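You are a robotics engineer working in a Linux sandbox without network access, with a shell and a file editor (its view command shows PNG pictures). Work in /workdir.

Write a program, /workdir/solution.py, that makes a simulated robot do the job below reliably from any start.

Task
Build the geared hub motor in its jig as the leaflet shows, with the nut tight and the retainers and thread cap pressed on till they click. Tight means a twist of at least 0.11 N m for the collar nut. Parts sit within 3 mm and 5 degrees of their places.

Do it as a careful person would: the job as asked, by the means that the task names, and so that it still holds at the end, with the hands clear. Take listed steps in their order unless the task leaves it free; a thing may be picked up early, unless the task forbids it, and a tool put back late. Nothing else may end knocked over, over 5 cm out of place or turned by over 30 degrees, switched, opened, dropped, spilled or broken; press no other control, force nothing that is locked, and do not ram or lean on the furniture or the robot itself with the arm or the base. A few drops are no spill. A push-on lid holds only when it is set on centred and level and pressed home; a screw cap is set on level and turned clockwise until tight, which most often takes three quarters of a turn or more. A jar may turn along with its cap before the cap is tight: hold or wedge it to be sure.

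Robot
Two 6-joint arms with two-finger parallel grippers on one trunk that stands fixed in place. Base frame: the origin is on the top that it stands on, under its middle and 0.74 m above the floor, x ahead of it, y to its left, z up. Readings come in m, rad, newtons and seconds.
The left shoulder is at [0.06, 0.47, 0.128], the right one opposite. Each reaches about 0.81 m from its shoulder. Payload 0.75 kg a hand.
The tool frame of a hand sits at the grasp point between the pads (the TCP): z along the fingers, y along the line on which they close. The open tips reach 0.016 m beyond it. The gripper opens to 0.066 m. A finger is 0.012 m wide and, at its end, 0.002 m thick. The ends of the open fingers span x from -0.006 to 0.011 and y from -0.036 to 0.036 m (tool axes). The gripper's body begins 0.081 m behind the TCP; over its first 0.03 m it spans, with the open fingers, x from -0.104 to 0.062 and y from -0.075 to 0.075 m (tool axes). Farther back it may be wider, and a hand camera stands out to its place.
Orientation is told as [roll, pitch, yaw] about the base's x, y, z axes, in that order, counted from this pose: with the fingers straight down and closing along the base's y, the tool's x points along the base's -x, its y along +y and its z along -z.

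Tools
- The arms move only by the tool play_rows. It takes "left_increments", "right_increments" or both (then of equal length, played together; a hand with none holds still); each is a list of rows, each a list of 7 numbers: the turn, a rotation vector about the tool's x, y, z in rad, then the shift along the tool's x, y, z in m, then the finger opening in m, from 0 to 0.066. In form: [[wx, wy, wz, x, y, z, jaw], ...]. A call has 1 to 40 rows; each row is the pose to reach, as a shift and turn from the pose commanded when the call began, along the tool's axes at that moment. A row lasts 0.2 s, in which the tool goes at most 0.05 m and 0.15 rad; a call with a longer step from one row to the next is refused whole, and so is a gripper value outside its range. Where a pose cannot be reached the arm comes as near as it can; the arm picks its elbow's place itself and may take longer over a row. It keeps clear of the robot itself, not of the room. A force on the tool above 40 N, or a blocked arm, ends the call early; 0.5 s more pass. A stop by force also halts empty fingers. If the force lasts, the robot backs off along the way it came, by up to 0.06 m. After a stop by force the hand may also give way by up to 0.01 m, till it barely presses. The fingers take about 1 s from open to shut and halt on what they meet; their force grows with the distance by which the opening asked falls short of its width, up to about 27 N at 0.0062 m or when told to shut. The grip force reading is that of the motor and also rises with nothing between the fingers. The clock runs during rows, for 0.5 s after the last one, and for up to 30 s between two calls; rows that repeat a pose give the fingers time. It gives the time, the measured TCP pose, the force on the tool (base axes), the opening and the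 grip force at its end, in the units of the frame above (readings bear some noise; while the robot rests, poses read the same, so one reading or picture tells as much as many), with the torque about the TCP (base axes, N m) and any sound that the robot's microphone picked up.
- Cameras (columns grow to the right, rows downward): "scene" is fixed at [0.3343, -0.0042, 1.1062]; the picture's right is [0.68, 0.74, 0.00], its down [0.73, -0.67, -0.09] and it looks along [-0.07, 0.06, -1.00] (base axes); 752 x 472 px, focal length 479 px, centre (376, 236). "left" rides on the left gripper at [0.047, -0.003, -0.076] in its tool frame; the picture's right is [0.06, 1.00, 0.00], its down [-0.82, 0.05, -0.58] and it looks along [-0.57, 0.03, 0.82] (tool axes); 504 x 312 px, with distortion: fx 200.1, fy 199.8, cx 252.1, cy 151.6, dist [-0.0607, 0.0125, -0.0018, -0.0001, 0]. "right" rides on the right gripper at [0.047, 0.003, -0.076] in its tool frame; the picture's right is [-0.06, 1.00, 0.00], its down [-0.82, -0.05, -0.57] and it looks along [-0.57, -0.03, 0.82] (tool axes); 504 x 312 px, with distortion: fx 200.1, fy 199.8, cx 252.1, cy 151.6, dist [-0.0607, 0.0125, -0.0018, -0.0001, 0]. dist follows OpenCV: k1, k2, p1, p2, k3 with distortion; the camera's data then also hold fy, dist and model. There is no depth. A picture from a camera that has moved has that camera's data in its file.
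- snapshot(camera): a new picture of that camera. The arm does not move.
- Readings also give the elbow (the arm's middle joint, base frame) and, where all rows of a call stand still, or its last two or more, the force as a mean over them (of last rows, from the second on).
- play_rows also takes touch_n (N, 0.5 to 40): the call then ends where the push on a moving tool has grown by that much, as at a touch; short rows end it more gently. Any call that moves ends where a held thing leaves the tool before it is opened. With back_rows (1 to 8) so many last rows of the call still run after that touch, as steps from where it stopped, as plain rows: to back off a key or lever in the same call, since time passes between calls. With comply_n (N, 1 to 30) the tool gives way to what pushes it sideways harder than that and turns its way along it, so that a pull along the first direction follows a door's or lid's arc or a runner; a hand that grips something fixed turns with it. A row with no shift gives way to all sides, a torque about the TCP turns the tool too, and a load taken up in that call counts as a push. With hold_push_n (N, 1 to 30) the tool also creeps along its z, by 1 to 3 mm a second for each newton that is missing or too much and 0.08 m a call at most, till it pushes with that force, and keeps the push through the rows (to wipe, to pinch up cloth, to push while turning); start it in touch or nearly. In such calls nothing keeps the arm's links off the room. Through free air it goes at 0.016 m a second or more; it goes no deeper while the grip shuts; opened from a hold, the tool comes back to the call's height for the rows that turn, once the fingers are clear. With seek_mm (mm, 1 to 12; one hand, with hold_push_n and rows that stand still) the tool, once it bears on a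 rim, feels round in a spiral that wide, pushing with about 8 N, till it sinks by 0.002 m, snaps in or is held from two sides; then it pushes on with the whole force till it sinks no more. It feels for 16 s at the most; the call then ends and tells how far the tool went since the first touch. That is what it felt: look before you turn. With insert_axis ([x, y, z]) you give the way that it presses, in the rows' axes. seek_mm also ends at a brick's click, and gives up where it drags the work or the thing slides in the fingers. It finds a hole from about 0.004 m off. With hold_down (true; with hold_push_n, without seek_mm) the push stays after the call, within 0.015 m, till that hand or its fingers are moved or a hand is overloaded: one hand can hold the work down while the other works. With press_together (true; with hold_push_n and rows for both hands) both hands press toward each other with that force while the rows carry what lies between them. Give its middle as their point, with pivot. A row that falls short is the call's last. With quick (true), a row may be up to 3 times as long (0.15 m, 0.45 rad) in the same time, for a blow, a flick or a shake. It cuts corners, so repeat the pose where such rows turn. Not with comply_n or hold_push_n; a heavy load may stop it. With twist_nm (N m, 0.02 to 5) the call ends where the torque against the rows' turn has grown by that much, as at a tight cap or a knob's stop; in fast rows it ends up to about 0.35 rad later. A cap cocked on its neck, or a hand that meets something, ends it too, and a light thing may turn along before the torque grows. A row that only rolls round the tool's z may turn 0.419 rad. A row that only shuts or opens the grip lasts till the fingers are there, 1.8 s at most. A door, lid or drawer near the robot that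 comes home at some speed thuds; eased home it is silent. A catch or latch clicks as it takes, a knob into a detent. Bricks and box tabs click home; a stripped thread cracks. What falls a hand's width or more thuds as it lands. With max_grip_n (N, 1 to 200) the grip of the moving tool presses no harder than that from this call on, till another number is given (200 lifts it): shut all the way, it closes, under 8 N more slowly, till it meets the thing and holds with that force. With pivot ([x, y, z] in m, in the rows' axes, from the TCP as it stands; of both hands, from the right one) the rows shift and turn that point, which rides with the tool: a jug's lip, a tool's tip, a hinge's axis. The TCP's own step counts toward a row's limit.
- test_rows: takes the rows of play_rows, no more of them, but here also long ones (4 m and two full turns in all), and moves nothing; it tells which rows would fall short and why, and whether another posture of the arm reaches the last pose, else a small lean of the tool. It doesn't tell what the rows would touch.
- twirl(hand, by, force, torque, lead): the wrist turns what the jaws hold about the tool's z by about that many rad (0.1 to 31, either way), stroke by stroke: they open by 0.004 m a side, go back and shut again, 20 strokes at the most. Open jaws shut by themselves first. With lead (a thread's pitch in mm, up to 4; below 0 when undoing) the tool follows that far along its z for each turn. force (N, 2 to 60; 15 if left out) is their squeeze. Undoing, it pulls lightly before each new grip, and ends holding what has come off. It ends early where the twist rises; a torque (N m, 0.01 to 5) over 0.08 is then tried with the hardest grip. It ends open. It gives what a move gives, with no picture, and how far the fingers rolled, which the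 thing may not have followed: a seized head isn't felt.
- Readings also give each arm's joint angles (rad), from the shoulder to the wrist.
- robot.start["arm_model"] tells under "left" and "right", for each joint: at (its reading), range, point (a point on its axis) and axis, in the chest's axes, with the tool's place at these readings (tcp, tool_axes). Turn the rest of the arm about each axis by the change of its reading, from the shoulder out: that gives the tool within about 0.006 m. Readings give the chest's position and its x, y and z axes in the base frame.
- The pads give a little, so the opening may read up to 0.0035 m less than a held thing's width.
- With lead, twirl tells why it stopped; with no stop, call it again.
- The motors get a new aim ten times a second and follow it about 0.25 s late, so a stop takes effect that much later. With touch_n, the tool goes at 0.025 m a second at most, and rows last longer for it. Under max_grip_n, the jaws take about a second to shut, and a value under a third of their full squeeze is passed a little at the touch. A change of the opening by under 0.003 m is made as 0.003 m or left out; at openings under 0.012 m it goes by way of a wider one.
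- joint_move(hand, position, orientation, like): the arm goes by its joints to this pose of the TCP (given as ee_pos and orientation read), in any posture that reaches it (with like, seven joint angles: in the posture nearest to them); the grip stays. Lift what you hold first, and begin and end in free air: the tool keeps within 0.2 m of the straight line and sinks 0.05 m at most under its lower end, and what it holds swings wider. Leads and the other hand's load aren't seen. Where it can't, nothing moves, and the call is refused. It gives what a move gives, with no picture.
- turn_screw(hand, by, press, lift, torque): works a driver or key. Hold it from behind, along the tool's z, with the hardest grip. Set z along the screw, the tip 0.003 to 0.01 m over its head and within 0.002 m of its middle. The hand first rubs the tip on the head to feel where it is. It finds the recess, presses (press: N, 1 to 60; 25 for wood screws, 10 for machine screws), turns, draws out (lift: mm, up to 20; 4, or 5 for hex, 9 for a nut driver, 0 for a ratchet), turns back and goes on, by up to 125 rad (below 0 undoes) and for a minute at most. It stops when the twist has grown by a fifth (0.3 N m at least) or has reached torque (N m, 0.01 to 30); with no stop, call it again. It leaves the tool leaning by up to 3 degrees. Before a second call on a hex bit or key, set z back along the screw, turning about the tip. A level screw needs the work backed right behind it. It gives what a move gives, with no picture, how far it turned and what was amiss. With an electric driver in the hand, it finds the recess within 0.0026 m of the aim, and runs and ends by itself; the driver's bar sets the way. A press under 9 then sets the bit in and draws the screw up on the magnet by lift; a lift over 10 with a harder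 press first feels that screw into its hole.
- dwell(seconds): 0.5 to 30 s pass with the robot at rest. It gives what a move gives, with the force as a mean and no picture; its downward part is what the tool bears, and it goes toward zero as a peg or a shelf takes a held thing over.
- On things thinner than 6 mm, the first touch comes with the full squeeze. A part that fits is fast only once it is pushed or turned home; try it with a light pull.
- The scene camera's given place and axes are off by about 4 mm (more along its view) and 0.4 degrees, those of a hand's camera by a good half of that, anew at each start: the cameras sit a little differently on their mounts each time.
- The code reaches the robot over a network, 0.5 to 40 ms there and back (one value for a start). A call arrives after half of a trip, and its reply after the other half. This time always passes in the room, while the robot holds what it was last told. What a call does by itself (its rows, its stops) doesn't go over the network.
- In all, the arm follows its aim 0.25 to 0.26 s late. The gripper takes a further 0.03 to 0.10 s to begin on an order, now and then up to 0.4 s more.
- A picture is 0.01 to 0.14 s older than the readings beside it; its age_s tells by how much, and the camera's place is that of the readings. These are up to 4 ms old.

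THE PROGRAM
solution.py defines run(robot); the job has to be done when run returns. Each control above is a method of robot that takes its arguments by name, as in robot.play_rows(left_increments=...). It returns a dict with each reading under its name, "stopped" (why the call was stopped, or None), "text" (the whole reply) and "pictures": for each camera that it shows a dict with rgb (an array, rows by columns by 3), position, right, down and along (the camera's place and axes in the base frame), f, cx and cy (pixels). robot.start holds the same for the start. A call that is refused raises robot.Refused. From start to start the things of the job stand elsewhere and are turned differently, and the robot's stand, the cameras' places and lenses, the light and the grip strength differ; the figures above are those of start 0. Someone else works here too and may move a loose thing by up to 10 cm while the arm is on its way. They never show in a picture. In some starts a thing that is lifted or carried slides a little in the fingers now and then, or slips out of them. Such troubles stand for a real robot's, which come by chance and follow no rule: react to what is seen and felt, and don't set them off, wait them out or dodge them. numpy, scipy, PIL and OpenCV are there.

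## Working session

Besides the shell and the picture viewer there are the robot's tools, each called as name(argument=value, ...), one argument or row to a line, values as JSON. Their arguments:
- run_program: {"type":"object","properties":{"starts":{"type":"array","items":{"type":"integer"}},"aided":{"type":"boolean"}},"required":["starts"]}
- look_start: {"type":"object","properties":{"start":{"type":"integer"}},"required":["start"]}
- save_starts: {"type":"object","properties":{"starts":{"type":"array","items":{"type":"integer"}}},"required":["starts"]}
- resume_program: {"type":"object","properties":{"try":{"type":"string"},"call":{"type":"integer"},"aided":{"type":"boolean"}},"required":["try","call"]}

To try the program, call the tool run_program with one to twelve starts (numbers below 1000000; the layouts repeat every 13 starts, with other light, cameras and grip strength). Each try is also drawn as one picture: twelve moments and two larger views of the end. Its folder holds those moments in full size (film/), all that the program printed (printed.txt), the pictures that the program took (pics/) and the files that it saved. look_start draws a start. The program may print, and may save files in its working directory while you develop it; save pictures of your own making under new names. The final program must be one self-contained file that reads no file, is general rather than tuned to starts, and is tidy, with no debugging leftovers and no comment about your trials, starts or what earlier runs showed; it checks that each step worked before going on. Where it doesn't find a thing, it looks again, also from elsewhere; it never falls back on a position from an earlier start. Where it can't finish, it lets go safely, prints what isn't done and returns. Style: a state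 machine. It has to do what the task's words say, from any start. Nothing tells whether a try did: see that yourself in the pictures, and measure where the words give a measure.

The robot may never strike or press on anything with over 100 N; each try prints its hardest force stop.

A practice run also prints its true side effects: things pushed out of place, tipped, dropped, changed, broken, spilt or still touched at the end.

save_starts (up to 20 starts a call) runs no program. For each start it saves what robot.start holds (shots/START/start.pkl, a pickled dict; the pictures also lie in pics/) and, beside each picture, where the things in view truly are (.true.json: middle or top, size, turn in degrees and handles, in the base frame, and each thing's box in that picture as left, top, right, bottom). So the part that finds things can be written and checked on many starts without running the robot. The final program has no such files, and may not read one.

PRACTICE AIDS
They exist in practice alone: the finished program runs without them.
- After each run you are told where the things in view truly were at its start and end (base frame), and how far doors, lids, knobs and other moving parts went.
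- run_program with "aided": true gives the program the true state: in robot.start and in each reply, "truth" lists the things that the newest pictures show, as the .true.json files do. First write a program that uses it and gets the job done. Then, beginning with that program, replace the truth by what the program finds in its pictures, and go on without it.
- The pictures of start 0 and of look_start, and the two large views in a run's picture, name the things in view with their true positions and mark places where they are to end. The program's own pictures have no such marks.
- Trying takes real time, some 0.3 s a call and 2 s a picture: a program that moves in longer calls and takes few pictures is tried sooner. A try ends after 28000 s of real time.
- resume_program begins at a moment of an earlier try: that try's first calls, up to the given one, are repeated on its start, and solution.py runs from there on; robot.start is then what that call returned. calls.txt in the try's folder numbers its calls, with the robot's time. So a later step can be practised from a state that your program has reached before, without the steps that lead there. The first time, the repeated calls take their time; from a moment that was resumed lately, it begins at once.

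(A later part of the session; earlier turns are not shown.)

```bash
cd /workdir && cat src/90_machine.py
```

```text
# ---------------------------------------------------------------- the state machine

class State(enum.Enum):
    SURVEY = enum.auto()
    CHOOSE = enum.auto()
    SEARCH = enum.auto()
    REACH = enum.auto()
    GRASP = enum.auto()
    CARRY = enum.auto()
    ALIGN = enum.auto()
    INSERT = enum.auto()
    RELEASE = enum.auto()
    CHECK = enum.auto()
    PRESS = enum.auto()
    TIGHTEN = enum.auto()
    SET_ASIDE = enum.auto()
    RECOVER = enum.auto()
    FINISH = enum.auto()


# How often a state may be entered for one step.
PATIENCE = {State.SURVEY: 3, State.SEARCH: 6, State.ALIGN: 36, State.INSERT: 22, State.PRESS: 5, State.TIGHTEN: 4}
USUAL_PATIENCE = 14
# What is tried when a part will not go in: a shift (mm) and a turn (degrees). After each round it is set aside and taken anew.
NUDGES = [(0, 0, 0), (0, 0, 0), (1.2, 0, 5), (-1.2, 0, -5), (0, 1.2, 10), (0, -1.2, -10),
          (0, 0, 0), (0, 0, 0), (1.7, 1.7, 15), (-1.7, -1.7, -15), (1.7, -1.7, 3), (-1.7, 1.7, -3)]
ROUND = 6
LIGHT_PUSH, FIRM_PUSH, HARD_PUSH = 4.5, 13, 27
SEAT_TOLERANCE, TILT_TOLERANCE = 2.2 * MM, 4 * DEG
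STROKE = 240 * DEG


class Builder:
    """Takes the steps of the leaflet in their order. Each state is a method that returns the next one."""

    def __init__(self, robot):
        self.robot = robot
        self.cell = Cell(robot)
        self.planner = Planner(self.cell)
        self.state, self.done, self.trouble, self.abandoned = State.SURVEY, 0, None, False
        self.begin_step()

    def begin_step(self):
        self.visits = dict.fromkeys(State, 0)
        self.plan, self.last_seen, self.fastened = None, None, False
        self.searches, self.nudges, self.unseen, self.height = 0, 0, 0, 0.0
        self.planner.barred.clear()
        for arm in self.cell.arms.values():
            arm.sounds.clear()

    def run(self):
        while self.state is not State.FINISH:
            self.visits[self.state] += 1
            if self.visits[self.state] > PATIENCE.get(self.state, USUAL_PATIENCE):
                self.state = self.give_up()
                continue
            try:
                self.state = getattr(self, self.state.name.lower())()
            except (Setback, self.robot.Refused) as trouble:
                self.state, self.trouble = State.RECOVER, str(trouble)
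        self.finish()

    @property
    def step(self):
        return STEPS[self.done]

    @property
    def arm(self):
        return self.plan.arm

    @property
    def part(self):
        return self.plan.part

    @property
    def seat(self):
        return self.plan.seat

    # ---- finding the parts

    def survey(self):
        """Look over the bench from above, then from lower down between the things, and learn the arms' errors on the way."""
        cell = self.cell
        shift = np.array([0.015, 0, 0.01]) * (self.visits[State.SURVEY] - 1)
        views = cell.sweep(HIGH_VIEWS, shift)
        cell.calibrate(views)
        cell.recount(views)
        if not {"axle", "bell", "shell"} & set(cell.missing()):
            views += cell.sweep(LOW_VIEWS, shift)
            cell.calibrate(views)
            cell.recount(views)
        return State.SURVEY if {"jig", "axle", "bell", "shell"} & set(cell.missing()) else State.CHOOSE

    def choose(self):
        """Plan the next step. A part that lies astray or out of reach first goes to a better place."""
        if self.abandoned or self.done == len(STEPS):
            return State.FINISH
        step = self.step
        if step.kind in self.cell.missing():
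            return State.SEARCH
        astray, loose = (self.cell.having(step.kind, status) for status in (Status.ASTRAY, Status.LOOSE))
        self.plan = (None if astray else self.planner.direct(step)) or self.planner.detour(step, (astray + loose)[0])
        if self.plan is None:
            raise Setback(f"no arm can take the {step.kind} to its seat")
        return State.REACH

    def search(self):
        """Look for a missing part: round the place where it was last seen, then all over the bench."""
        cell, point = self.cell, self.last_seen
        self.searches += 1
        if point is not None and self.searches == 1:
            cell.take_stock(cell.sight(at_height(point, 0), 0.27, count=3), point[:2] - 0.16, point[:2] + 0.16)
        else:
            cell.take_stock(cell.sweep(LOW_VIEWS if self.searches % 2 else HIGH_VIEWS, np.array([0.005, 0, 0]) * self.searches))
        return State.CHOOSE

    def lose_part(self):
        self.trouble = f"the {self.part.kind} was not where it should be"
        self.cell.parts.remove(self.part)
        self.last_seen, self.searches, self.plan = self.part.pose.p, 0, None
        return State.SEARCH

    # ---- taking a part

    def reach(self):
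        """Bring the open hand over the part, and see whether it is still there."""
        arm, part, grasp = self.arm, self.part, self.plan.grasp
        self.cell.make_way_for(arm)
        arm.jaw = opening(part.kind)
        arm.travel(grasp.moved(self.planner.lift(part) * (UP - at_height(grasp.R[:, 2], 0))), self.cell.posts())
        fit = self.cell.fit_standing(part, [self.cell.look(arm)])
        if fit.support < LEAST_SUPPORT:
            self.cell.phantoms.append(part.pose.p)
            return self.lose_part()
        part.pose = fit.pose
        if part.status is Status.LOOSE:
            part.home = upright(fit.pose.p, yaw_of(fit.pose))
        if strides(grasp, self.plan.grasp, 5 * MM, 8 * DEG) > 1:
            return State.CHOOSE
        if not arm.may_go(self.plan.grasp):
            self.planner.barred += [self.plan.grasp] * 2
            return State.CHOOSE
        return State.GRASP

    def grasp(self):
        arm, part, grip, goal = self.arm, self.part, GRIPS[self.part.kind], self.plan.grasp
        above = raised(goal, part.shape.height - grip.height * MM + 6 * MM)
        arm.line(above)
        arm.settle(above, across=1.5 * MM, tries=2)
        arm.line(goal, 0.006)
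        if arm.pose.p[2] - goal.p[2] > 4.5 * MM:
            raise Setback(f"the fingers met something on their way to the {part.kind}")
        arm.settle(goal, across=1 * MM, height=1 * MM, tries=5)
        arm.grip(0.0, grip.force)
        if not self.holding():
            raise Setback(f"the fingers did not get the {part.kind}")
        view = self.cell.look(arm)
        self.cell.follow([part], [view], standing_freedom(part, 2 * MM))
        hold = (view.pose @ arm.model.fingers).inverse() @ part.pose
        if not grip.offset:
            hold.p[1] -= hold.apply(UP * grip.height * MM)[1]
        self.plan.hold, part.status = hold, Status.HELD
        arm.line(raised(arm.pose, self.planner.lift(part)), 0.008)
        return State.CARRY

    def holding(self):
        return self.arm.jaw == 0 and abs(self.arm.width - GRIPS[self.part.kind].width * MM) < 4 * MM

    def carried(self):
        """Where the part is, as far as the hand can tell."""
        return self.arm.pose @ self.plan.hold

    def look_at_hold(self):
        """Measure how the part sits in the fingers."""
        arm, part = self.arm, self.part
        if not self.holding():
            raise Setback(f"the {part.kind} has left the fingers")
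        view = self.cell.look(arm)
        hand = view.pose @ arm.model.fingers
        part.pose = hand @ self.plan.hold
        fit = self.cell.fit_held(part, hand, view)
        if fit.support > LEAST_SUPPORT:
            part.pose, self.plan.hold = fit.pose, hand.inverse() @ fit.pose
        arm.load = load_balls(part.shape, self.plan.hold)
        return view

    # ---- fitting a part

    def carry(self):
        self.look_at_hold()
        if not self.planner.turn_anew(self.plan):
            self.trouble = f"the {self.part.kind} cannot be fitted as it is held"
            return State.SET_ASIDE
        self.height = self.seat.step.entry * MM
        self.arm.travel(self.plan.hand(self.height + HOVER), self.cell.posts(), 0.7)
        return State.ALIGN

    def nudged(self, z):
        x, y, twist = NUDGES[self.nudges % len(NUDGES)]
        return self.plan.hand(z, twist * DEG).moved(np.array([x, y, 0]) * MM)

    def align(self):
        """Bring the part level and centred just over where it has to go in."""
        arm, view = self.arm, self.look_at_hold()
        if self.seat.base.kind == "carrier":
            self.cell.follow_carrier([view])
        near = self.nudged(self.height + 3.5 * MM)
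        if tilt_of(self.seat.pose.inverse() @ self.carried()) > 4 * DEG and self.visits[State.ALIGN] % 3:
            arm.line(raised(near, 6 * MM), 0.005)
            return State.ALIGN
        arm.line(near, 0.004)
        arm.settle(near, self.plan.hold.p)
        return State.INSERT

    def insert(self):
        """Feel the part into its opening with a light push, then take it down the way that it has found."""
        arm, step, point = self.arm, self.seat.step, self.plan.hold.p
        started = (step.started + 0.1 * (self.nudges % ROUND)) * MM
        caught = max(started, self.height - 5 * MM)
        arm.feed(self.nudged, point, caught - 0.8 * MM, GENTLE_STRIDE, LIGHT_PUSH)
        reached = self.carried().p
        if reached[2] < caught:
            shift = reached - self.nudged(reached[2]).apply(point)
            stride = 8 * MM if caught - step.let_go * MM > 0.01 else GENTLE_STRIDE
            arm.feed(lambda z: self.nudged(z).moved(shift), point, step.let_go * MM, stride, FIRM_PUSH)
        z = self.carried().p[2]
        if z < started:
            return State.RELEASE
        self.trouble = f"the {step.kind} would not go in"
        self.height = min(z, step.entry * MM)
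        arm.line(self.nudged(self.height + 9 * MM), 0.004, learn=False)
        return self.try_again(State.ALIGN)

    def try_again(self, state):
        self.nudges += 1
        return state if self.nudges % ROUND else State.SET_ASIDE

    def release(self):
        arm, part, seat = self.arm, self.part, self.seat
        part.pose, part.status, arm.load = self.carried(), Status.FITTED, NO_LOAD
        if seat.step.base == "bench":
            part.pose, part.status = upright(at_height(part.pose.p, seat.pose.p[2]), yaw_of(part.pose)), Status.LOOSE
        self.unseen = 0
        arm.ease()
        arm.grip(opening(part.kind))
        arm.line(self.plan.hand(seat.step.entry * MM + HOVER), 0.012, learn=False)
        return State.CHECK if part.status is Status.FITTED else State.CHOOSE

    def look_at_work(self, with_axle_top):
        """Views of the part that was put on last; the axle and the carrier are followed in them."""
        cell, part, seat = self.cell, self.part, self.seat
        top = seat.pose.p[2] + part.shape.height if part.kind == "shell" else part.top[2]
        highest = max(top, AXLE_TOP * MM * with_axle_top)
        middle = at_height(cell.having("jig")[0].pose.p, (top + highest) / 2)
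        views = cell.sight(middle, 0.135 + highest - middle[2], self.arm, 2 + 2 * self.unseen)
        if part.kind != "axle":
            cell.follow_axle(views)
        if seat.base.kind == "carrier":
            cell.follow_carrier(views)
        return views

    def check(self):
        """See how the part sits, and what it still needs."""
        step, part, seat = self.step, self.part, self.seat
        self.fastened |= any("snap" in sound for arm in self.cell.arms.values() for sound in arm.sounds)
        secured = self.fastened or step.fastening is Fastening.NONE
        left_at, yaw = max(part.pose.p[2], step.seat * MM), yaw_of(part.pose)
        views = self.look_at_work(secured and any(later.base == "axle" for later in STEPS[self.done + 1:][:1]))
        heights = np.linspace(step.seat * MM, left_at, int((left_at - step.seat * MM) / 0.005 + 1.7))
        fit = self.cell.fit_seated(part, [seat.at(z) @ upright((0, 0, 0), yaw - yaw_of(seat.pose)) for z in heights], views)
        if fit.support < LEAST_SUPPORT:
            self.unseen += 1
            return State.CHECK if self.unseen < 2 else self.lose_part()
        part.pose, self.trouble = fit.pose, f"the {part.kind} would not go home"
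        tilt = tilt_of(fit.pose) - 0.6 * MM / part.shape.radius
        if not self.fastened and (seat.miss(fit.pose.p) > 4 * MM or tilt > TILT_TOLERANCE):
            part.status = Status.ASTRAY
            return State.CHOOSE
        if step.fastening is Fastening.THREAD and not secured:
            return State.TIGHTEN
        if not secured or fit.pose.p[2] > step.seat * MM + SEAT_TOLERANCE:
            return State.PRESS
        home = at_height(fit.pose.p, step.seat * MM)
        part.pose = Pose(home, fit.pose.R) if part.kind == "axle" else upright(home, yaw_of(fit.pose))
        self.done, self.trouble = self.done + 1, None
        self.begin_step()
        return State.CHOOSE

    def press(self):
        """Push the part home with the fingertips."""
        step, part = self.step, self.part
        top, floor = part.top, step.seat * MM + part.shape.height
        clear = max(top[2] + 0.015, step.entry * MM + HOVER)
        arm, hold = self.planner.prod(part, floor, clear)

        def track(z):
            return Pose(at_height(top, z)) @ hold.inverse()

        self.plan.arm = arm
        self.cell.make_way_for(arm)
        arm.jaw = GRIPS[part.kind].prod * MM
        arm.travel(track(clear), self.cell.posts())
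        self.cell.look(arm)
        arm.line(track(top[2] + 4 * MM), 0.005)
        arm.settle(track(top[2] + 4 * MM), hold.p)
        most = HARD_PUSH + 3 * (self.visits[State.PRESS] > 1)
        arm.feed(track, hold.p, floor, 4 * MM, most, most if step.fastening is Fastening.CLICK else FIRM_PUSH)
        part.pose = raised(part.pose, min(arm.pose.apply(hold.p)[2] - top[2], 0))
        arm.ease()
        arm.line(track(clear), 0.012, learn=False)
        return State.CHECK

    def tighten(self):
        """Turn the nut down stroke by stroke with an upright hand, until the twist says that it is tight."""
        nut, seat = self.part, self.step.seat * MM
        arm = self.plan.arm = self.planner.wrench(nut)
        self.cell.make_way_for(arm)
        arm.jaw = opening("nut")
        azimuth = arm.bearing(nut.top) + STROKE / 2
        azimuth += wrap(yaw_of(nut.pose) - azimuth, 60 * DEG)
        arm.travel(hand_at(at_height(nut.top, AXLE_TOP * MM + 0.016), attitude(azimuth), NUT_AXIS), self.cell.posts())
        self.cell.follow([nut], [self.cell.look(arm)], freedom([1 * MM, 1 * MM, 0.5 * MM], [0, 0, 12 * DEG]))
        azimuth += wrap(yaw_of(nut.pose) - azimuth, 60 * DEG)
        for stroke in range(13):
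            goal = hand_at(nut.pose.p + UP * 5.5 * MM, attitude(azimuth), NUT_AXIS)
            if stroke == 0:
                arm.line(goal, 0.005)
            arm.settle(goal, NUT_AXIS, across=1 * MM, height=1.2 * MM)
            arm.grip(0.0)
            if not self.holding():
                raise Setback("the fingers did not get the nut by its flats")
            turned = self.stroke(nut.pose.p[2] - seat > 3 * MM)
            z = max(seat, nut.pose.p[2] - THREAD_PITCH * turned / (2 * np.pi))
            nut.pose = upright(at_height(nut.pose.p, z), yaw_of(nut.pose) - turned)
            arm.grip(opening("nut"))
            if self.fastened:
                break
            azimuth += wrap(yaw_of(nut.pose) - azimuth, 60 * DEG)
            arm.spin(-turned)
        arm.rise(0.035)
        return State.CHECK

    def stroke(self, running_free):
        """One clockwise stroke; the steps get shorter as the twist grows."""
        arm, turned, twist = self.arm, 0.0, 0.0
        while turned < STROKE - 1 * DEG or twist > 0.1 and turned < STROKE + 30 * DEG:
            by = (6 if twist > 0.1 else 120 if running_free else 20) * DEG
            arm.spin(by)
            turned, twist = turned + by, arm.torque[2]
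            if twist > TIGHT:
                arm.play([arm.aim] * 4)
                if arm.torque[2] > TIGHT - 0.02:
                    self.fastened = True
                    arm.spin(-2 * DEG)
                    break
        return turned

    # ---- when something goes wrong

    def guided(self):
        """Whether the held part is on the way into its seat."""
        point = self.carried().p
        return self.seat.miss(point) < 6 * MM and point[2] < self.seat.step.entry * MM + 2 * HOVER

    def set_aside(self):
        """Take the held part to the bench, which sets it level again."""
        if self.guided():
            self.arm.line(self.plan.hand(self.seat.step.entry * MM + HOVER), 0.008, learn=False)
        self.part.pose = self.carried()
        self.plan = self.planner.detour(self.step, self.part, self.plan) or self.plan
        return State.CARRY

    def recover(self):
        """Back off, and go on from what the hand has."""
        if self.plan is None:
            return State.CHOOSE if self.cell.having("jig") else State.SURVEY
        arm, part = self.arm, self.part
        if part.status is not Status.HELD:
            if arm.jaw == 0 and arm.width > 2 * MM:
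                arm.grip(opening(part.kind))
            arm.rise(0.03)
            return State.CHECK if part.status is Status.FITTED else State.CHOOSE
        part.pose, guided = self.carried(), self.guided()
        if self.holding():
            self.height = min(part.pose.p[2], self.seat.step.entry * MM)
            arm.rise(0.01)
            return self.try_again(State.ALIGN if guided else State.CARRY)
        if guided:
            return State.RELEASE
        arm.load = NO_LOAD
        arm.rise(0.02)
        return self.lose_part()

    def give_up(self):
        """End the work; a part that is still held is first taken to the bench."""
        self.trouble = self.trouble or f"too many tries to {self.state.name.lower()}"
        if self.abandoned or not self.cell.having(self.step.kind, Status.HELD):
            return State.FINISH
        self.abandoned, self.visits = True, dict.fromkeys(State, 0)
        return State.SET_ASIDE

    def let_go(self):
        """Lower the held part until it bears on something, and open the hand."""
        arm, start = self.arm, self.carried()
        arm.feed(lambda z: raised(start, z - start.p[2]) @ self.plan.hold.inverse(), self.plan.hold.p, 0.0, 6 * MM, LIGHT_PUSH)
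        self.part.pose, self.part.status, arm.load = self.carried(), Status.ASTRAY, NO_LOAD
        arm.ease()
        arm.grip(opening(self.part.kind))
        arm.rise(0.04)

    def finish(self):
        """Clear the hands away, and say what is not done."""
        chores = [functools.partial(self.cell.park, arm) for arm in sorted(self.cell.arms.values(), key=lambda arm: abs(arm.pose.p[1]))]
        for chore in [self.let_go] * any(part.status is Status.HELD for part in self.cell.parts) + chores:
            try:
                chore()
            except (Setback, self.robot.Refused) as trouble:
                print(f"While clearing the hands away, {trouble}.")
        if self.done < len(STEPS):
            print(f"Stopped: {self.trouble}. Not fitted: {', '.join(step.kind for step in STEPS[self.done:])}.")
        else:
            print("The hub motor is built.")


def run(robot):
    Builder(robot).run()
```

```bash
cd /workdir && cat exp/trace.py build.py devlib.py lg.py tf.py refine.py t30.py
```

```text
# ---- development harness: logging, tiles, checkpoints
NAMES={'drive cover':'drive cover','sealed bearing':'bearing','long axle':'axle','planet carrier':'carrier','planet gear':'gear','rotor bell':'bell','small stator':'stator','hub shell':'shell','top cover':'top cover','dust seal':'seal','brass spacer':'spacer','thick washer':'washer','gear retainer':'retainer','collar nut':'nut','thread cap':'cap'}
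class T: moves=[]; B=None; map=None; shots={}; events=[]; t0=time.time(); fits=[]; last=None
def to_map(p):
    if T.map is None: return np.array(p,float)
    return T.map.apply(p)
def truth_of(view,kind,near):
    c=[t for t in getattr(view,'truth',None) or [] if NAMES.get(t['name'])==kind]
    if not c: return None
    return min(c,key=lambda t:np.linalg.norm(to_map(t['centre'])-near))
_snap=Arm.snapshot
def snapshot(self):
    v=_snap(self); v.truth=self.robot.rec[-1][2].get('truth'); v.n=self.robot.n; T.last=v; return v
Arm.snapshot=snapshot
_locate=BenchMap.locate
def locate(self,view):
    before=view.pose; r=_locate(self,view)
    log('    look',view.hand,'#%d'%view.n,'n%d'%r[0],'jump',view.pose.minus(before)[:3]*1000,'left',view.pose.minus(self.models[view.hand].true_camera(view.q))[:3]*1000); return r
BenchMap.locate=locate
_outline_of=Cell.outline_of
def outline_of(self,*parts):
    f=_outline_of(self,*parts); f.kind=parts[0].kind; return f
Cell.outline_of=outline_of
_best=best_fit
def best_fit(views,outline_of,guesses,loose,tries=600):
    fit=_best(views,outline_of,guesses,loose,tries); B=T.B
    if B.state in (State.SURVEY,) or not views: return fit
    kind=getattr(outline_of,'kind',None) or [k for k,s in SHAPES.items() if s is outline_of.__self__][0]
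    sh=SHAPES[kind]; c=fit.pose.apply(UP*sh.height/2); t=truth_of(views[-1],kind,c); g=min(guesses,key=lambda g:np.linalg.norm(fit.pose.minus(g)*[1,1,1,.01,.01,.01])); d=fit.pose.minus(g)
    log('    fit',kind,'s%.2f'%fit.support,'n%d'%fit.count,'at',np.round(fit.pose.p*1000,1),'d',np.round(d[:3]*1000,1),np.round(d[3:]/DEG,1),'tilt %.1f'%(tilt_of(fit.pose)/DEG),'' if t is None else 'ERR %s tilt %s'%(np.round((c-to_map(t['centre']))*1000,1),t['tilt']))
    T.fits.append(dict(step=B.done,state=B.state.name,kind=kind,pose=fit.pose,guess=g,support=fit.support,views=[v.n for v in views],truth=t and dict(t,centre=to_map(t['centre'])),tries=tries,hand=views[0].pose@B.cell.arms[views[0].hand].model.fingers))
    for v in views:
        if v.n not in T.shots:
            w=slim(v); w.rgb=cv2.imencode('.png',v.rgb,[cv2.IMWRITE_PNG_COMPRESSION,1])[1]; w.covered=cv2.imencode('.png',v.covered)[1]; w.stains=w.looks=None; T.shots[v.n]=w
    return fit
_play=Arm.play
def play(self,aims,**k):
    n=len(self.sounds); q0,a0=self.q,self.aim
    try: _play(self,aims,**k)
    finally:
        B=T.B; txt=''
        T.moves.append(dict(n=self.robot.n,hand=self.hand,q0=q0,a0=a0,aims=np.array(aims[-12:]),q=self.q,F=self.force,T=self.torque,state=B.state.name,step=B.done,held=len(self.load)>0,slack=self.slack.state.copy(),by=sys._getframe(1).f_code.co_name+'/'+sys._getframe(2).f_code.co_name))
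        if B.plan is not None and B.plan.arm is self and B.state.name in ('GRASP','ALIGN','INSERT','RELEASE','PRESS','TIGHTEN','RECOVER'):
            if B.part.status is Status.HELD: h=B.carried(); txt='part %s tilt %.1f'%(np.round(B.plan.seat.pose.local(h.p)*[1e3,1e3,0]+[0,0,h.p[2]*1e3],1),tilt_of(B.plan.seat.pose.inverse()@h)/DEG)
            else: p=self.pose.apply(TIP); txt='tip %s'%np.round((p-at_height(B.part.pose.p,0))*1e3,1)
            log('      %d'%self.robot.n,txt,'F',self.force,'T %.2f'%self.torque[2],'w %.1f'%(self.width*1e3),self.sounds[n:] or '')
        elif self.sounds[n:]: log('      heard',self.sounds[n:])
Arm.play=play
def wrapped(name):
    f=getattr(Builder,name)
    def g(self):
        if name=='choose' and self.visits[State.CHOOSE]==1: checkpoint(self); save_shots()
        log(name.upper(),self.done,STEPS[min(self.done,len(STEPS)-1)].kind,'call',self.robot.n,'t %.0f'%self.robot.rec[-1][2].get('time_s',0) if self.robot.rec else '','real %.0f'%(time.time()-T.t0))
        try: r=f(self)
        except (Setback,self.robot.Refused) as e:
            log('  SETBACK',e); T.events.append('%d%s:%s'%(self.done,name[:4],str(e)[-45:])); raise
        if name=='survey': after_survey(self)
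        if name=='choose' and r is State.REACH:
            p=self.plan; a=p.arm.stance(p.grasp); b=p.arm.stance(p.hand(p.seat.pose.p[2])); log('  plan',p.arm.hand,'to',p.seat.step.base,'m%.1f'%p.merit,'at',np.round(p.part.pose.p*1e3),'lean %.0f twist %.0f -> %.0f'%(a[5]/DEG,a[3]/DEG,b[3]/DEG))
        if r is State.SEARCH and name!='choose' or (name=='insert' and r is not State.RELEASE) or name in('search','set_aside') or (name=='press' and self.visits[State.PRESS]>1) or (name=='reach' and r is State.CHOOSE) or (name=='check' and r is State.CHECK): T.events.append('%d%s'%(self.done,name[:4]))
        if name=='check' and r is State.CHOOSE and self.plan is not None: T.events.append('%dASTRAY'%self.done); log('  ASTRAY')
        if name=='choose' and r is State.REACH and self.plan.seat.step.base=='bench': T.events.append('%ddetour'%self.done)
        if name=='search': log('  missing',self.cell.missing(),'truth',[(t['name'],t['centre'],t['tilt']) for t in (T.last.truth or []) if NAMES.get(t['name'])==self.step.kind])
        return r
    setattr(Builder,name,g)
for _s in State:
    if _s is not State.FINISH: wrapped(_s.name.lower())
def after_survey(B):
    tr={}
    for name,k,o in B.robot.rec:
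        for t in o.get('truth') or []: tr[t['name'],round(t['centre'][0],2),round(t['centre'][1],2)]=t
    log('  parts',[(p.kind,*np.round(p.pose.p[:2]*1e3).astype(int).tolist()) for p in B.cell.parts],'missing',B.cell.missing())
    pairs=[(t['centre'][:2],p.pose.p[:2]) for t in tr.values() for p in B.cell.having(NAMES.get(t['name'])) if np.linalg.norm(p.pose.p[:2]-t['centre'][:2])<.018 and p.kind not in('axle','shell')]
    if len(pairs)>4:
        a,b=np.array(pairs).transpose(1,0,2); ca,cb=a.mean(0),b.mean(0); a0,b0=a-ca,b-cb; ang=np.arctan2((a0[:,0]*b0[:,1]-a0[:,1]*b0[:,0]).sum(),(a0*b0).sum()); R=turn(UP*ang); sc=np.linalg.norm(b0)/np.linalg.norm(a0); R[:2]*=sc
        T.map=Pose(np.r_[cb,0]-R@np.r_[ca,0],R); log('  map',T.map.p*1e3,ang/DEG,'scale %.4f'%sc,'rms',np.std(T.map.apply(np.c_[a,0*a[:,0]])[:,:2]-b)*1e3)
def slim(v):
    v=copy.copy(v); v.blurred=None; return v
def checkpoint(B):
    full=B.cell.bench.views; B.cell.bench.views=[slim(v) for v in full]
    for v in B.cell.bench.views: v.rgb=v.covered=None; v.looks=v.looks.astype(np.float32)
    dump('ck%02d.pkl'%B.done,(B,B.robot.n,T.map)); B.cell.bench.views=full
def save_shots():
    dump('fits.pkl',(T.fits,T.shots)); dump('moves.pkl',T.moves)
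RESUME=None; UNTIL=99; EXPERIMENT=None
def run(robot):
    robot=Spy(robot)
    try:
        if RESUME:
            B,robot.n,T.map=undump(RESUME,robot); B.visits[State.CHOOSE]=0
            for a in B.cell.arms.values(): assert np.abs(np.array(robot.start[a.hand+'_ee_pos'])-a.read.p).max()<.004,'replay diverged'
        else: B=Builder(robot)
        T.B=B; del STEPS[UNTIL:]; (EXPERIMENT or Builder.run)(B)
    except Exception:
        import traceback; print(traceback.format_exc()[-500:]); log(traceback.format_exc())
    save_shots(); print('calls',robot.n,'real %.0f cpu %.0f mem %d'%(time.time()-T.t0,time.process_time(),__import__('resource').getrusage(0).ru_maxrss/1000),' '.join(T.events)[-600:])
import sys,glob
src=''.join(open(p).read() for p in sorted(glob.glob('/workdir/src/[1-9]*.py')))
if len(sys.argv)>1: src+=open('/workdir/devlib.py').read()+open('/workdir/exp/trace.py').read()+'\n'+'\n'.join(open(a).read() if a.endswith('.py') else a for a in sys.argv[2:])+'\n'
compile(src,'solution.py','exec'); open('/workdir/solution.py','w').write(src); print(len(src.splitlines()),'lines')


# ---- development only
import pickle, time, sys, os
np.set_printoptions(precision=2, suppress=True, linewidth=200)
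_LOG = open('log.txt', 'w')
def log(*a): print(*a, file=_LOG, flush=True)
class Spy:
    def __init__(s, robot): s.r = robot; s.start = robot.start; s.n = 0; s.Refused = robot.Refused; s.rec = []
    def __getattr__(s, name):
        def f(**k):
            o = getattr(s.r, name)(**k); s.n += 1
            s.rec.append((name, k, {a: b for a, b in o.items() if a != 'pictures'}))
            return o
        return f
class _P(pickle.Pickler):
    def persistent_id(s, o): return 'robot' if isinstance(o, Spy) else None
    def reducer_override(s, o):
        if isinstance(o, View): o.blurred = None
        if isinstance(o, type) and globals().get(o.__name__) is o and o.__module__ == Pose.__module__: return (eval, (o.__name__,))
        return NotImplemented
def dump(path, obj):
    with open(path, 'wb') as f: _P(f).dump(obj)
def undump(path, spy=None):
    class U(pickle.Unpickler):
        def persistent_load(s, i): return spy
        def find_class(s, m, n):
            if n == 'eval': return lambda k: globals()[k]
            return super().find_class(m, n)
    return U(open(path, 'rb')).load()
def overlay(v, shape, pose, size=330, pad=1.2, extra=(), centre=None, r=None):
    c = pose.apply([0, 0, shape.height / 2]) if centre is None else centre; u = v.pixels(c)
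    r = (r or np.hypot(shape.radius, shape.height / 2)) * 200 / v.pose.local(c)[2] * pad
    g = np.stack(np.meshgrid(np.linspace(r, -r, size), np.linspace(r, -r, size)), -1) + u
    im = sample(v.rgb, g, cv2.INTER_CUBIC)[..., ::-1].copy()
    for (sh, P), col in zip([(shape, pose)] + list(extra), [(255, 0, 255), (255, 255, 0), (0, 128, 255)]):
        o = sh.outline(v, P)
        if len(o.points):
            for p in v.pixels(P.apply(o.points)): cv2.circle(im, tuple(np.int32(np.clip((r - (p - u)) / 2 / r * (size - 1), -999, 999) * 16)), 16, col, -1, cv2.LINE_AA, 4)
    return im
# python lg.py RUN step [maxlines] : log of one step without look lines
import sys,re
run,step=sys.argv[1:3]; a=int(sys.argv[3]) if len(sys.argv)>3 else 0; n=int(sys.argv[4]) if len(sys.argv)>4 else 60; out=[]; cur=None
for l in open('runs/%s/log.txt'%run):
    m=re.match(r'([A-Z_]+) (\d+) ',l)
    if m: cur=m.group(2); l=re.sub(r' t \d+ real.*','',l)
    if cur==step and not l.startswith('    look'): out.append(re.sub(r'\[ ','[',re.sub(r' +',' ',l.strip().replace('the commanded pose is now the measured one','').replace('(the readings are from after the stop)','')))[:170])
print(len(out),'lines'); print('\n'.join(out[a:a+n]))
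# python tf.py RUN filter... : tiles of fits (filter: step=8 state=CHECK kind=retainer pad=3 max=12)
from dev import *
run=sys.argv[1]; opt=dict(a.split('=') for a in sys.argv[2:])
def loadfits(run):
    F,V=undump('runs/%s/fits.pkl'%run)
    for v in V.values(): v.rgb=cv2.imdecode(v.rgb,1); v.covered=cv2.imdecode(v.covered,0); v.blurred=None
    return F,V
if __name__=='__main__':
    F,V=loadfits(run); ims=[]
    for f in F:
        if all(str(f[k]) in opt[k].split(',') for k in ('step','state','kind') if k in opt) and int(opt.get('from',0))<=f['views'][0]<=int(opt.get('to',1e9)):
            for n in f['views']:
                im=overlay(V[n],SHAPES[f['kind']],f['pose'],int(opt.get('size',300)),float(opt.get('pad',1.5)))
                cv2.putText(im,'%d %s %s s%.2f'%(n,f['state'][:5],f['kind'],f['support']),(3,14),0,.45,(0,255,0),1); ims.append(im)
    print(len(ims)); sheet(ims[:int(opt.get('max',16))],'v/tf.png',int(opt.get('cols',4)),1)
# python refine.py kind,kind run run ... : bundle-adjust the centred circles of a shape
import sys; args=sys.argv[1:]; sys.argv=['x','']
from tf import *
data=[loadfits(r) for r in args[1:]]
SEATS={(s.kind,i):s.seat for i,s in enumerate(STEPS)}
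for kind in args[0].split(','):
    kind=kind.replace('_',' '); sh=SHAPES[kind]; G=[]
    for F,V in data:
        for f in F:
            if f['kind']!=kind or f['support']<.3: continue
            if f['state'] in('REACH','GRASP','SEARCH'): G.append([[V[n] for n in f['views']],f['pose'],.02,f['state']])
            elif f['state']=='CARRY' and f['tries']<1000 and not GRIPS[kind].offset: G.append([[V[n] for n in f['views']],f['guess'],.3,'CARRY'])
            elif f['state']=='CHECK' and tilt_of(f['pose'])<2.5*DEG and STEPS[f['step']].kind==kind: G.append([[V[n] for n in f['views']],f['pose'],1.,'CHECK'])
    G=G[:60]; E=Outline.join([sh.edges,*sh.rims]); isrim=np.arange(len(E.points))>=len(sh.edges.points); key=np.round(np.c_[np.hypot(*E.points[:,:2].T),E.points[:,2]]*1e3,2); u,inv,cnt=np.unique(key,axis=0,return_inverse=True,return_counts=True); inv=inv.ravel()
    circ=[i for i in range(len(u)) if cnt[i]>=24]; n=2*len(circ); x=np.zeros(n+3*len(G)); sig=np.r_[[1.]*n,np.ravel([[1,1,g[2]] for g in G])]
    for reach in (3,2.5,2,1.5,1.5):
        A=[];b=[];w=[];tag=[]
        for gi,(views,pose,_,st) in enumerate(G):
            P=pose.moved(x[n+3*gi:n+3*gi+3]*MM)
            for v in views:
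                for ci,c in enumerate(circ):
                    o=E.only(inv==c); out=unit(o.points*[1,1,0]); o=o.only(~(isrim[inv==c]&(((P.local(v.pose.p)-o.points)*o.points)[:,:2].sum(1)>0))&v.sees(P.apply(o.points))&~sh.hides(o.points,P.local(v.pose.p)))
                    if not len(o.points): continue
                    out=unit(o.points*[1,1,0]); o=Outline(o.points+(out*x[2*ci]+UP*x[2*ci+1])*MM,o.tangents,o.contrasts); px,nm=o.project(v,P); fd,wt=find_edges(v,px,nm,o.contrasts,reach)
                    J=np.zeros((len(px),len(x))); W=P.apply(o.points); d=lambda e:((v.pixels(W+e*MM*.01)-px)*nm).sum(1)*100
                    J[:,2*ci]=d(out@P.R.T); J[:,2*ci+1]=d(P.R[:,2])
                    for k in range(3): J[:,n+3*gi+k]=d(np.eye(3)[k])
                    near=(out@P.R.T)@unit((v.pose.p-P.p)*[1,1,0])>0
                    A.append(J); b.append(((fd-px)*nm).sum(1)); w.append(wt); tag+= [(ci,int(k)) for k in near]
        A=np.vstack(A); b=np.concatenate(b); w=np.concatenate(w); s=np.zeros(len(x)); tag=np.array(tag)
        for sc in np.geomspace(reach,.3*reach,4):
            t=w/(1+((b-A@s)/sc)**2)**2/.5; s=np.linalg.solve(A.T@(A*t[:,None])+np.diag(sig**-2),A.T@(t*b)-x/sig**2)
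        x+=s; res=b-A@s
    print(kind,len(G),'groups; CHECK z',np.round([g[1].p[2]*1e3+x[n+3*i+2] for i,g in enumerate(G) if g[3]=='CHECK'],1)[:14])
    for ci,c in enumerate(circ):
        txt=''
        for k,name in enumerate(('far','near')):
            m=(tag[:,0]==ci)&(tag[:,1]==k)
            if m.any(): txt+=' %s n%d w%.2f in%.2f med%.2f'%(name,m.sum(),w[m].mean(),np.mean(w[m]*(abs(res[m])<.6)),np.median(res[m&(w>.3)]) if (m&(w>.3)).any() else 0)
        print('  ',u[c],'->',np.round(u[c]+x[2*ci:2*ci+2],1),txt)
from t28 import *
import dev
def follow(self,path,learn=True): self.q=path[-1].copy(); self.aim=self.q; self.rows_n=getattr(self,'rows_n',0)+len(path)
Arm.follow=follow
Cell.look=lambda self,arm: None
for s in map(int,sys.argv[1:]):
    C,V,H,T=cell_of(s); C.parts,C.rests=undump(f'v/cell{s}.pkl'); P=Planner(C); out=[]; t00=time.time()
    for st in STEPS:
        t0=time.time(); pl=P.direct(st); dt=time.time()-t0; note=''
        if pl is None:
            p=C.having(st.kind,Status.LOOSE)[0]; d=P.detour(st,p); note=' DETOUR'
            if d: p.pose=p.home=d.seat.pose@upright((0,0,0),d.spin); pl=P.direct(st)
        if pl is None:
            out.append('%s NONE'%st.kind); p.pose=P.seats(st)[0].pose; p.status=Status.FITTED; continue
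        arm,p=pl.arm,pl.part; g=pl.grasp; sn=arm.stance(g)
        try:
            C.make_way_for(arm); arm.jaw=arm.width=opening(st.kind); lift=P.lift(p); stage='reach'
            arm.travel(raised(g,lift).moved(-lift*at_height(g.R[:,2],0)),C.posts()); arm.line(raised(g,lift)); arm.jaw=0; arm.width=GRIPS[st.kind].width*MM
            arm.load=load_balls(p.shape,pl.hold); p.status=Status.HELD; stage='carry'; arm.travel(pl.hand(st.entry*MM+HOVER),C.posts())
        except Setback as e: note+=' FAIL-'+stage
        arm.line(pl.hand(st.entry*MM+HOVER)); arm.load=NO_LOAD; p.status=Status.FITTED; p.pose=pl.seat.pose@upright((0,0,0),pl.spin); tw=arm.stance(arm.pose)[3]
        try:
            stage='sight'; low=st.kind in('drive cover','bearing','carrier','gear','retainer') and st.seat<100
            z=p.top[2] if low else (p.top[2]+.198)/2
            C.sight(at_height(C.parts[0].pose.p,z),.135 if low else .135+max(.198-z,0),arm)
            if st.let_go-st.seat>1.5 and st.kind not in('shell','nut') or st.kind=='cap':
                stage='prod'; top=p.top[2]; p.pose=raised(p.pose,(st.let_go-st.seat)*MM); a,h=P.prod(p,top,max(p.top[2]+.015,(st.entry+12)*MM)); p.pose=raised(p.pose,-(st.let_go-st.seat)*MM)
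                note+=' p%s%.0f'%(a.hand[0],a.stance(Pose(p.top)@h.inverse())[5]/DEG); P.barred.clear()
            if st.kind=='nut': stage='wrench'; note+=' w'+P.wrench(p).hand[0]
        except Setback as e: note+=' FAIL-'+stage
        if pl.merit<1 or 'FAIL' in note or 'DET' in note or os.environ.get('ALL'): out.append('%s %s%.0f m%.1f%s'%(st.kind[:4],arm.hand[0],sn[5]/DEG,pl.merit,note))
    print(s,'%.0fs'%(time.time()-t00),'|'.join(out),flush=True)
```

```bash
cd /workdir && cat dev.py t36.py t34.py && ls runs | tail -14 && ls exp && df -h /workdir | tail -1
```

```text
import glob,pickle,json,sys,time
for f in sorted(glob.glob('/workdir/src/[1-9]*.py')): exec(compile(open(f).read(),f,'exec'))
from tools import sheet,save,load,truth
exec(open('/workdir/devlib.py').read().replace("open('log.txt', 'w')","sys.stdout"))
np.set_printoptions(precision=2,suppress=True,linewidth=170)
NAMES={'drive cover':'drive cover','sealed bearing':'bearing','long axle':'axle','planet carrier':'carrier','planet gear':'gear','rotor bell':'bell','small stator':'stator','hub shell':'shell','top cover':'top cover','dust seal':'seal','brass spacer':'spacer','thick washer':'washer','gear retainer':'retainer','collar nut':'nut','thread cap':'cap'}
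from dev import *
W={'drive cover':1.9,'axle':1.6,'carrier':4.6,'bell':4.2,'stator':5.8,'shell':6.4,'top cover':3}
rows=[]
for run in sorted(glob.glob('runs/047_start*')):
    M=undump(run+'/moves.pkl'); B=undump(run+'/ck00.pkl')[0]
    for m,nx in zip(M,M[1:]):
        if m['by'] not in('follow/line','follow/travel'): continue
        mod=B.cell.arms[m['hand']].model; q=m['q']; k=STEPS[m['step']].kind; lift=m['state']=='GRASP' and nx['state']!='GRASP'
        w=W.get(k,0)*(m['held'] or lift); T=lambda q:mod.weight_torques(q)[1]-w*mod.jacobian(q)[2,1]
        if m['aims'][-1][1]<m['q0'][1]-.03 and T(m['q0'])>8.3: rows.append((T(m['q0']),run[-2:],m['n'],m['hand'][0],k*(w>0),m['by'][7:],'end %.1f'%T(q),'moved %.0f lag %.0f'%((q[1]-m['q0'][1])*1e3,(q[1]-m['aims'][-1][1])*1e3),m['F'],nx['state'][:3]))
rows.sort(key=lambda r:-r[0])
seen={}
for r in rows:
    key=(r[1],r[4],r[5]); seen[key]=seen.get(key,0)+1
    if seen[key]<=1+(r[1]=='22')*2: print('%.1f'%r[0],*r[1:])
from dev import *
import collections
W={'drive cover':1.9,'axle':1.6,'carrier':4.6,'bell':4.2,'stator':5.8,'shell':6.4,'top cover':3}
X=collections.defaultdict(list)
for run in glob.glob('runs/047_start*'):
    M=undump(run+'/moves.pkl'); B=undump(run+'/ck00.pkl')[0]
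    for m,nx in zip(M,M[1:]):
        if m['by'] not in('follow/line','follow/travel','bear/feed') or np.abs(m['F']).max()>10 or nx['state']=='RECOVER' or m['state'] in('PRESS','RECOVER'): continue
        mod=B.cell.arms[m['hand']].model; q=m['q']; k=STEPS[m['step']].kind
        if m['by']=='bear/feed' and not(m['state']=='INSERT' and mod.forward(m['q0']).p[2]-mod.forward(q).p[2]>.006): continue
        lift=m['state']=='GRASP' and nx['state']=='CARRY'
        if lift and k=='bell': continue
        held=m['held'] or lift
        lead=m['aims'][-1]-q
        if np.abs(lead).max()>.09: continue
        aims=np.vstack([m['a0'],m['aims']]) if len(m['aims'])<12 else m['aims']; J=mod.jacobian(q)[2]; tq=mod.weight_torques(q); w=W.get(k,0)*held
        for j in range(6):
            a=aims[:,j]; up=a[-1]>=a.max()-1e-4 and a[-1]-a.min()>.008; dn=a[-1]<=a.min()+1e-4 and a.max()-a[-1]>.008; s=int(up)-int(dn)
            if s and s*(q[j]-m['q0'][j])>.004: X[j].append((run,m['hand'],lead[j],tq[j],s,-w*J[j],m['by']=='follow/travel'))
def fit(A,y):
    w=np.ones(len(y))
    for _ in range(8): c=np.linalg.lstsq(A*w[:,None],y*w,rcond=None)[0]; r=y-A@c; w=1/np.sqrt(1+(r/.004)**2)
    return c,r
for j in range(6):
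    v=X[j]; g=sorted({x[:2] for x in v}); y,t,s,p,tr=np.array([x[2:] for x in v]).T; G=np.array([[x[:2]==h for h in g] for x in v],float)
    for name,A in (('old',np.c_[t,s]),('own,band,pay,band*own,band*pay,band*travel',np.c_[t,s,p,s*abs(t),s*(abs(t+p)-abs(t)),s*tr])):
        c,r=fit(np.c_[A,G],y); n=A.shape[1]; print(j,len(y),name[:3],c[:n]*1e3,'const %.1f +-%.1f'%(c[n:].mean()*1e3,c[n:].std()*1e3),'mad %.1f loaded %.1f'%(np.median(abs(r))*1480,np.median(abs(r[p!=0]))*1480 if (p!=0).any() else 0))
    if j in(1,2): c,r=fit(np.c_[t,s,p,G*(s*abs(t+p))[:,None],G],y); print('   per arm band/Nm',np.round(c[3:3+len(g)]*1e3,1),c[:3]*1e3,'mad %.1f'%(np.median(abs(r))*1480))
044_start4
044_start9
045_start0
046_start3
047_start13
047_start14
047_start15
047_start16
047_start17
047_start18
047_start19
047_start20
047_start21
047_start22
common.py
e1.py
e10.py
e11.py
e12.py
e13.py
e14.py
e15.py
e16.py
e17.py
e18.py
e19.py
e2.py
e20.py
e21.py
e22.py
e23.py
e24.py
e25.py
e26.py
e27.py
e28.py
e3.py
e4.py
e45.py
e5.py
e6.py
e7.py
e8.py
e9.py
hand.py
trace.py
/dev/vda        252G  5.1G   77G   7% /
```

```bash
cd /workdir && python lg.py 047_start22 10 0 50; python lg.py 047_start22 11 0 40
```

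```text
99 lines
CHOOSE 10 bell call 446
plan right to axle m3.5 at [70. -248. 8.] lean -40 twist -33 -> -73
REACH 10 bell call 446
fit bell s0.57 n185 at [70.7 -248.2 8. ] d [0.6 0.1 0. ] [0. 0. 0.] tilt 0.0 ERR [0.5 0.1 -0.5] tilt 0
GRASP 10 bell call 450
451 tip [30.2 -29.7 68.3] F [1.8 2.8 -0.7] T 0.07 w 21.4
452 tip [29.6 -29.5 47. ] F [0.9 1.1 2.2] T 0.03 w 21.4
453 tip [27.7 -32.2 46.9] F [-2.5 -4.8 9.4] T 0.42 w 7.5
fit bell s0.29 n137 at [69.8 -247.4 8. ] d [-0.9 0.8 0. ] [0. 0. 0.] tilt 0.0 ERR [-1.5 0.9 -0.5] tilt 5
455 part [-188.9 105.7 55.8] tilt 0.2 F [0.4 0. -5.9] T 0.00 w 7.1
CARRY 10 bell call 455
fit bell s0.30 n138 at [70.3 -248.8 53.6] d [0.3 -2.1 -2.2] [-3.2 -0.1 0. ] tilt 3.4 ERR [-2.1 1. -1. ] tilt 5
fit bell s0.32 n138 at [68.7 -248.1 52.2] d [-1.3 -1.5 -3.7] [-1.1 0.8 0.2] tilt 1.4 ERR [-3.2 0.7 -2.4] tilt 5
ALIGN 10 bell call 457
fit bell s0.31 n137 at [175.2 -62.6 207.3] d [-0.6 0.2 0.1] [0.3 1. -0.3] tilt 0.4 ERR [-0.7 2.2 -1.2] tilt 3
fit bell s0.31 n132 at [176.1 -64.9 209.3] d [0.3 -2.1 2.1] [-2.3 1.9 0.8] tilt 3.2 ERR [0.5 1.1 0.7] tilt 3
459 part [-0.3 -0.6 200.8] tilt 0.3 F [0.2 -0.4 -3. ] T 0.06 w 7.1
460 part [-0.1 -0.4 201. ] tilt 0.4 F [-0.1 0.6 -2.5] T -0.03 w 7.1
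INSERT 10 bell call 460
461 part [-1.6 0.6 200.7] tilt 0.3 F [0.7 1.4 -4. ] T 0.08 w 7.1
462 part [-0.5 0. 200.5] tilt 0.2 F [1.1 1.4 -3.3] T 0.07 w 7.1
463 part [-1.1 -1.5 199.4] tilt 0.4 F [-1.2 -0.8 -5.3] T -0.03 w 7.1
464 part [-1.2 -1.7 198.6] tilt 0.5 F [1.1 1.4 -2.9] T 0.05 w 7.1
465 part [-1.4 -0.9 195.9] tilt 0.6 F [2.4 1.6 -2.2] T 0.02 w 7.1
466 part [-1.7 -0.1 194.2] tilt 0.4 F [1.1 2.2 -2.8] T 0.07 w 7.1
467 part [0.2 -0.6 188.5] tilt 0.5 F [0.3 -0.2 -2.4] T 0.02 w 7.1
468 part [0.8 0. 179.9] tilt 0.6 F [0. 0.4 -1.9] T 0.03 w 7.1
469 part [1.2 1.2 172.5] tilt 0.5 F [-0.8 -0.1 -2. ] T 0.05 w 7.1
470 part [0.4 -0.6 165.3] tilt 0.2 F [0.3 1.4 -1.9] T 0.05 w 7.1
471 part [0.9 -1. 156.8] tilt 0.3 F [0.4 0.3 -1.7] T 0.05 w 7.1
472 part [0.8 -0.6 149.7] tilt 0.2 F [1.2 0.9 -2.5] T 0.04 w 7.1
473 part [0.7 -0.6 142.9] tilt 0.2 F [0.2 0.7 -2.7] T 0.04 w 7.1
474 part [0.8 -0.5 136.3] tilt 0.2 F [0.2 0.8 -2.8] T 0.01 w 7.1
475 part [1.4 -0.8 129.8] tilt 0.2 F [0.5 0.5 -2.4] T 0.05 w 7.1
476 part [1. -0.6 122.5] tilt 0.5 F [0.6 -0.3 -2.7] T 0.02 w 7.1
477 part [1.4 -0.4 115.2] tilt 0.4 F [0.6 1. -2.8] T 0.02 w 7.1
478 part [0.7 0.3 107.5] tilt 0.4 F [-0.2 0.1 -3. ] T 0.03 w 7.1
479 part [1.4 -1.2 100.2] tilt 0.2 F [1.1 0.1 -2.7] T 0.02 w 7.1
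480 part [0.9 -1.6 93.1] tilt 0.2 F [-0.1 -0.1 -2.1] T 0.04 w 7.1
481 part [1.1 -1.8 88.7] tilt 0.1 F [0.1 -3.2 3.3] T 0.03 w 7.1
482 part [0.5 -2.1 88.4] tilt 0.5 F [2.5 -2.9 11.9] T 0.07 w 7.1
483 part [0.4 -2. 88.3] tilt 0.5 F [0.9 -2.8 3.8] T 0.03 w 7.1
484 part [0.4 -2.1 88.3] tilt 0.5 F [-0.8 -4.1 6.4] T -0.02 w 7.1
485 part [0.1 -2.1 87.9] tilt 0.4 F [1.1 -4.3 10.9] T 0.00 w 7.1
486 part [-0.3 -2.4 87.5] tilt 0.3 F [0.8 -4.2 15.3] T 0.01 w 7.1
487 part [1.2 -3.7 95. ] tilt 0.7 F [1.1 -1.3 -6.8] T -0.09 w 6.8
ALIGN 10 bell call 487
fit bell s0.27 n144 at [175.6 -57.9 94.6] d [-4.4 -0.4 -0.3] [-0.5 3.1 2.2] tilt 3.4 ERR [-0.1 1.4 -1. ] tilt 6
fit bell s0.29 n144 at [175.4 -56.9 93.8] d [-4.6 0.6 -1.1] [0.9 2.5 -0.3] tilt 2.6 ERR [-0.5 1.8 -1.7] tilt 6
489 part [1.7 -0.6 89.7] tilt 0.7 F [1.4 2.7 -3.2] T 0.10 w 6.8
174 lines
CHOOSE 11 stator call 530
plan right to axle m3.3 at [290. 86. 0.] lean 10 twist 8 -> 0
REACH 11 stator call 530
fit stator s0.57 n209 at [290.6 86. 0. ] d [0.1 0.2 0. ] [0. 0. 0.] tilt 0.0 ERR [-0.2 0.2 0. ] tilt 0
GRASP 11 stator call 533
534 tip [-1.4 1.4 45.2] F [-2.8 -6.2 -0.9] T 0.00 w 40.1
535 tip [0.5 0.1 45.1] F [1.3 0.7 0.4] T -0.01 w 40.1
536 tip [-0.3 0.8 24.8] F [-0.2 0. 2.1] T -0.03 w 40.1
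537 tip [0. 0.9 24.8] F [1.1 1.3 6.3] T 0.01 w 25.5
fit stator s0.46 n172 at [290.7 85.9 0. ] d [0.1 -0.1 0. ] [0. 0. 0.] tilt 0.0 ERR [-0.1 0.1 0. ] tilt 0
539 part [140.7 -111.9 24.3] tilt 2.0 F [0.3 1.3 -7.6] T -0.01 w 25.5
CARRY 11 stator call 539
fit stator s0.57 n172 at [289.3 81.8 24.1] d [0.3 0.5 -0.4] [0.8 -0.6 -0. ] tilt 0.8 ERR [0.6 0.3 0.1] tilt 1
fit stator s0.56 n172 at [289.3 82.1 23.5] d [0.3 0.8 -1. ] [1.8 -0.4 0. ] tilt 0.3 ERR [0.6 0.2 -0.5] tilt 1
SET_ASIDE 11 stator call 540
CARRY 11 stator call 540
fit stator s0.57 n172 at [289.4 81.9 24. ] d [0.1 0. -0.1] [-0. -0.1 -0. ] tilt 0.8 ERR [-0.4 0.4 -0. ] tilt 1
fit stator s0.55 n170 at [289.3 82.2 23.4] d [-0. 0.3 -0.6] [1.2 0.1 0. ] tilt 0.4 ERR [-0.4 0.3 -0.6] tilt 1
ALIGN 11 stator call 543
fit stator s0.51 n170 at [291.2 87.6 10.3] d [-0. 0.3 -0.3] [1.6 0. 0. ] tilt 1.4 ERR [0.5 0.3 -0.7] tilt 1
fit stator s0.52 n169 at [291.2 87.6 10.8] d [0. 0.4 0.2] [2.7 -0.4 -0. ] tilt 2.5 ERR [0.3 0. -0.2] tilt 1
545 part [0.7 0.6 6.1] tilt 0.1 F [-4.6 -9. -6.4] T 0.02 w 25.5
546 part [-0.1 0. 0.8] tilt 0.1 F [0. 0. -3.5] T 0.00 w 25.5
547 part [0.8 2.1 10. ] tilt 0.4 F [1.2 2.2 -5.6] T -0.03 w 25.5
548 part [0.6 0.2 0.5] tilt 0.2 F [-1. -2.2 -1.7] T 0.02 w 25.5
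INSERT 11 stator call 548
RELEASE 11 stator call 548
549 tip [-0.3 0.4 24.9] F [0.3 0.1 0.2] T 0.02 w 25.5
550 tip [-0.2 0.4 24.9] F [0.4 1. -0.1] T 0.06 w 39.4
551 tip [0.7 2.4 43.8] F [1.3 2.7 -0.9] T -0.04 w 39.4
CHOOSE 11 stator call 551
plan right to axle m3.3 at [291. 86. 0.] lean 10 twist 7 -> 0
REACH 11 stator call 551
fit stator s0.60 n214 at [291. 85.8 0. ] d [-0.2 -0.4 0. ] [0. 0. 0.] tilt 0.0 ERR [0.2 -0. 0. ] tilt 0
GRASP 11 stator call 554
555 tip [2.5 2.3 49.3] F [-2.3 -7.3 -0.8] T -0.02 w 39.4
556 tip [-0. -1.3 43.8] F [-0.5 0.1 1.2] T 0.03 w 39.4
557 tip [-0.7 0.2 25.6] F [0.8 1.2 0.7] T 0.02 w 39.4
558 tip [-0.3 -0. 24.7] F [-2. -4. 4.4] T 0.01 w 25.5
fit stator s0.49 n173 at [291. 85.8 0. ] d [-0. -0. 0.] [0. 0. 0.] tilt 0.0 ERR [0.2 -0. 0. ] tilt 0
```

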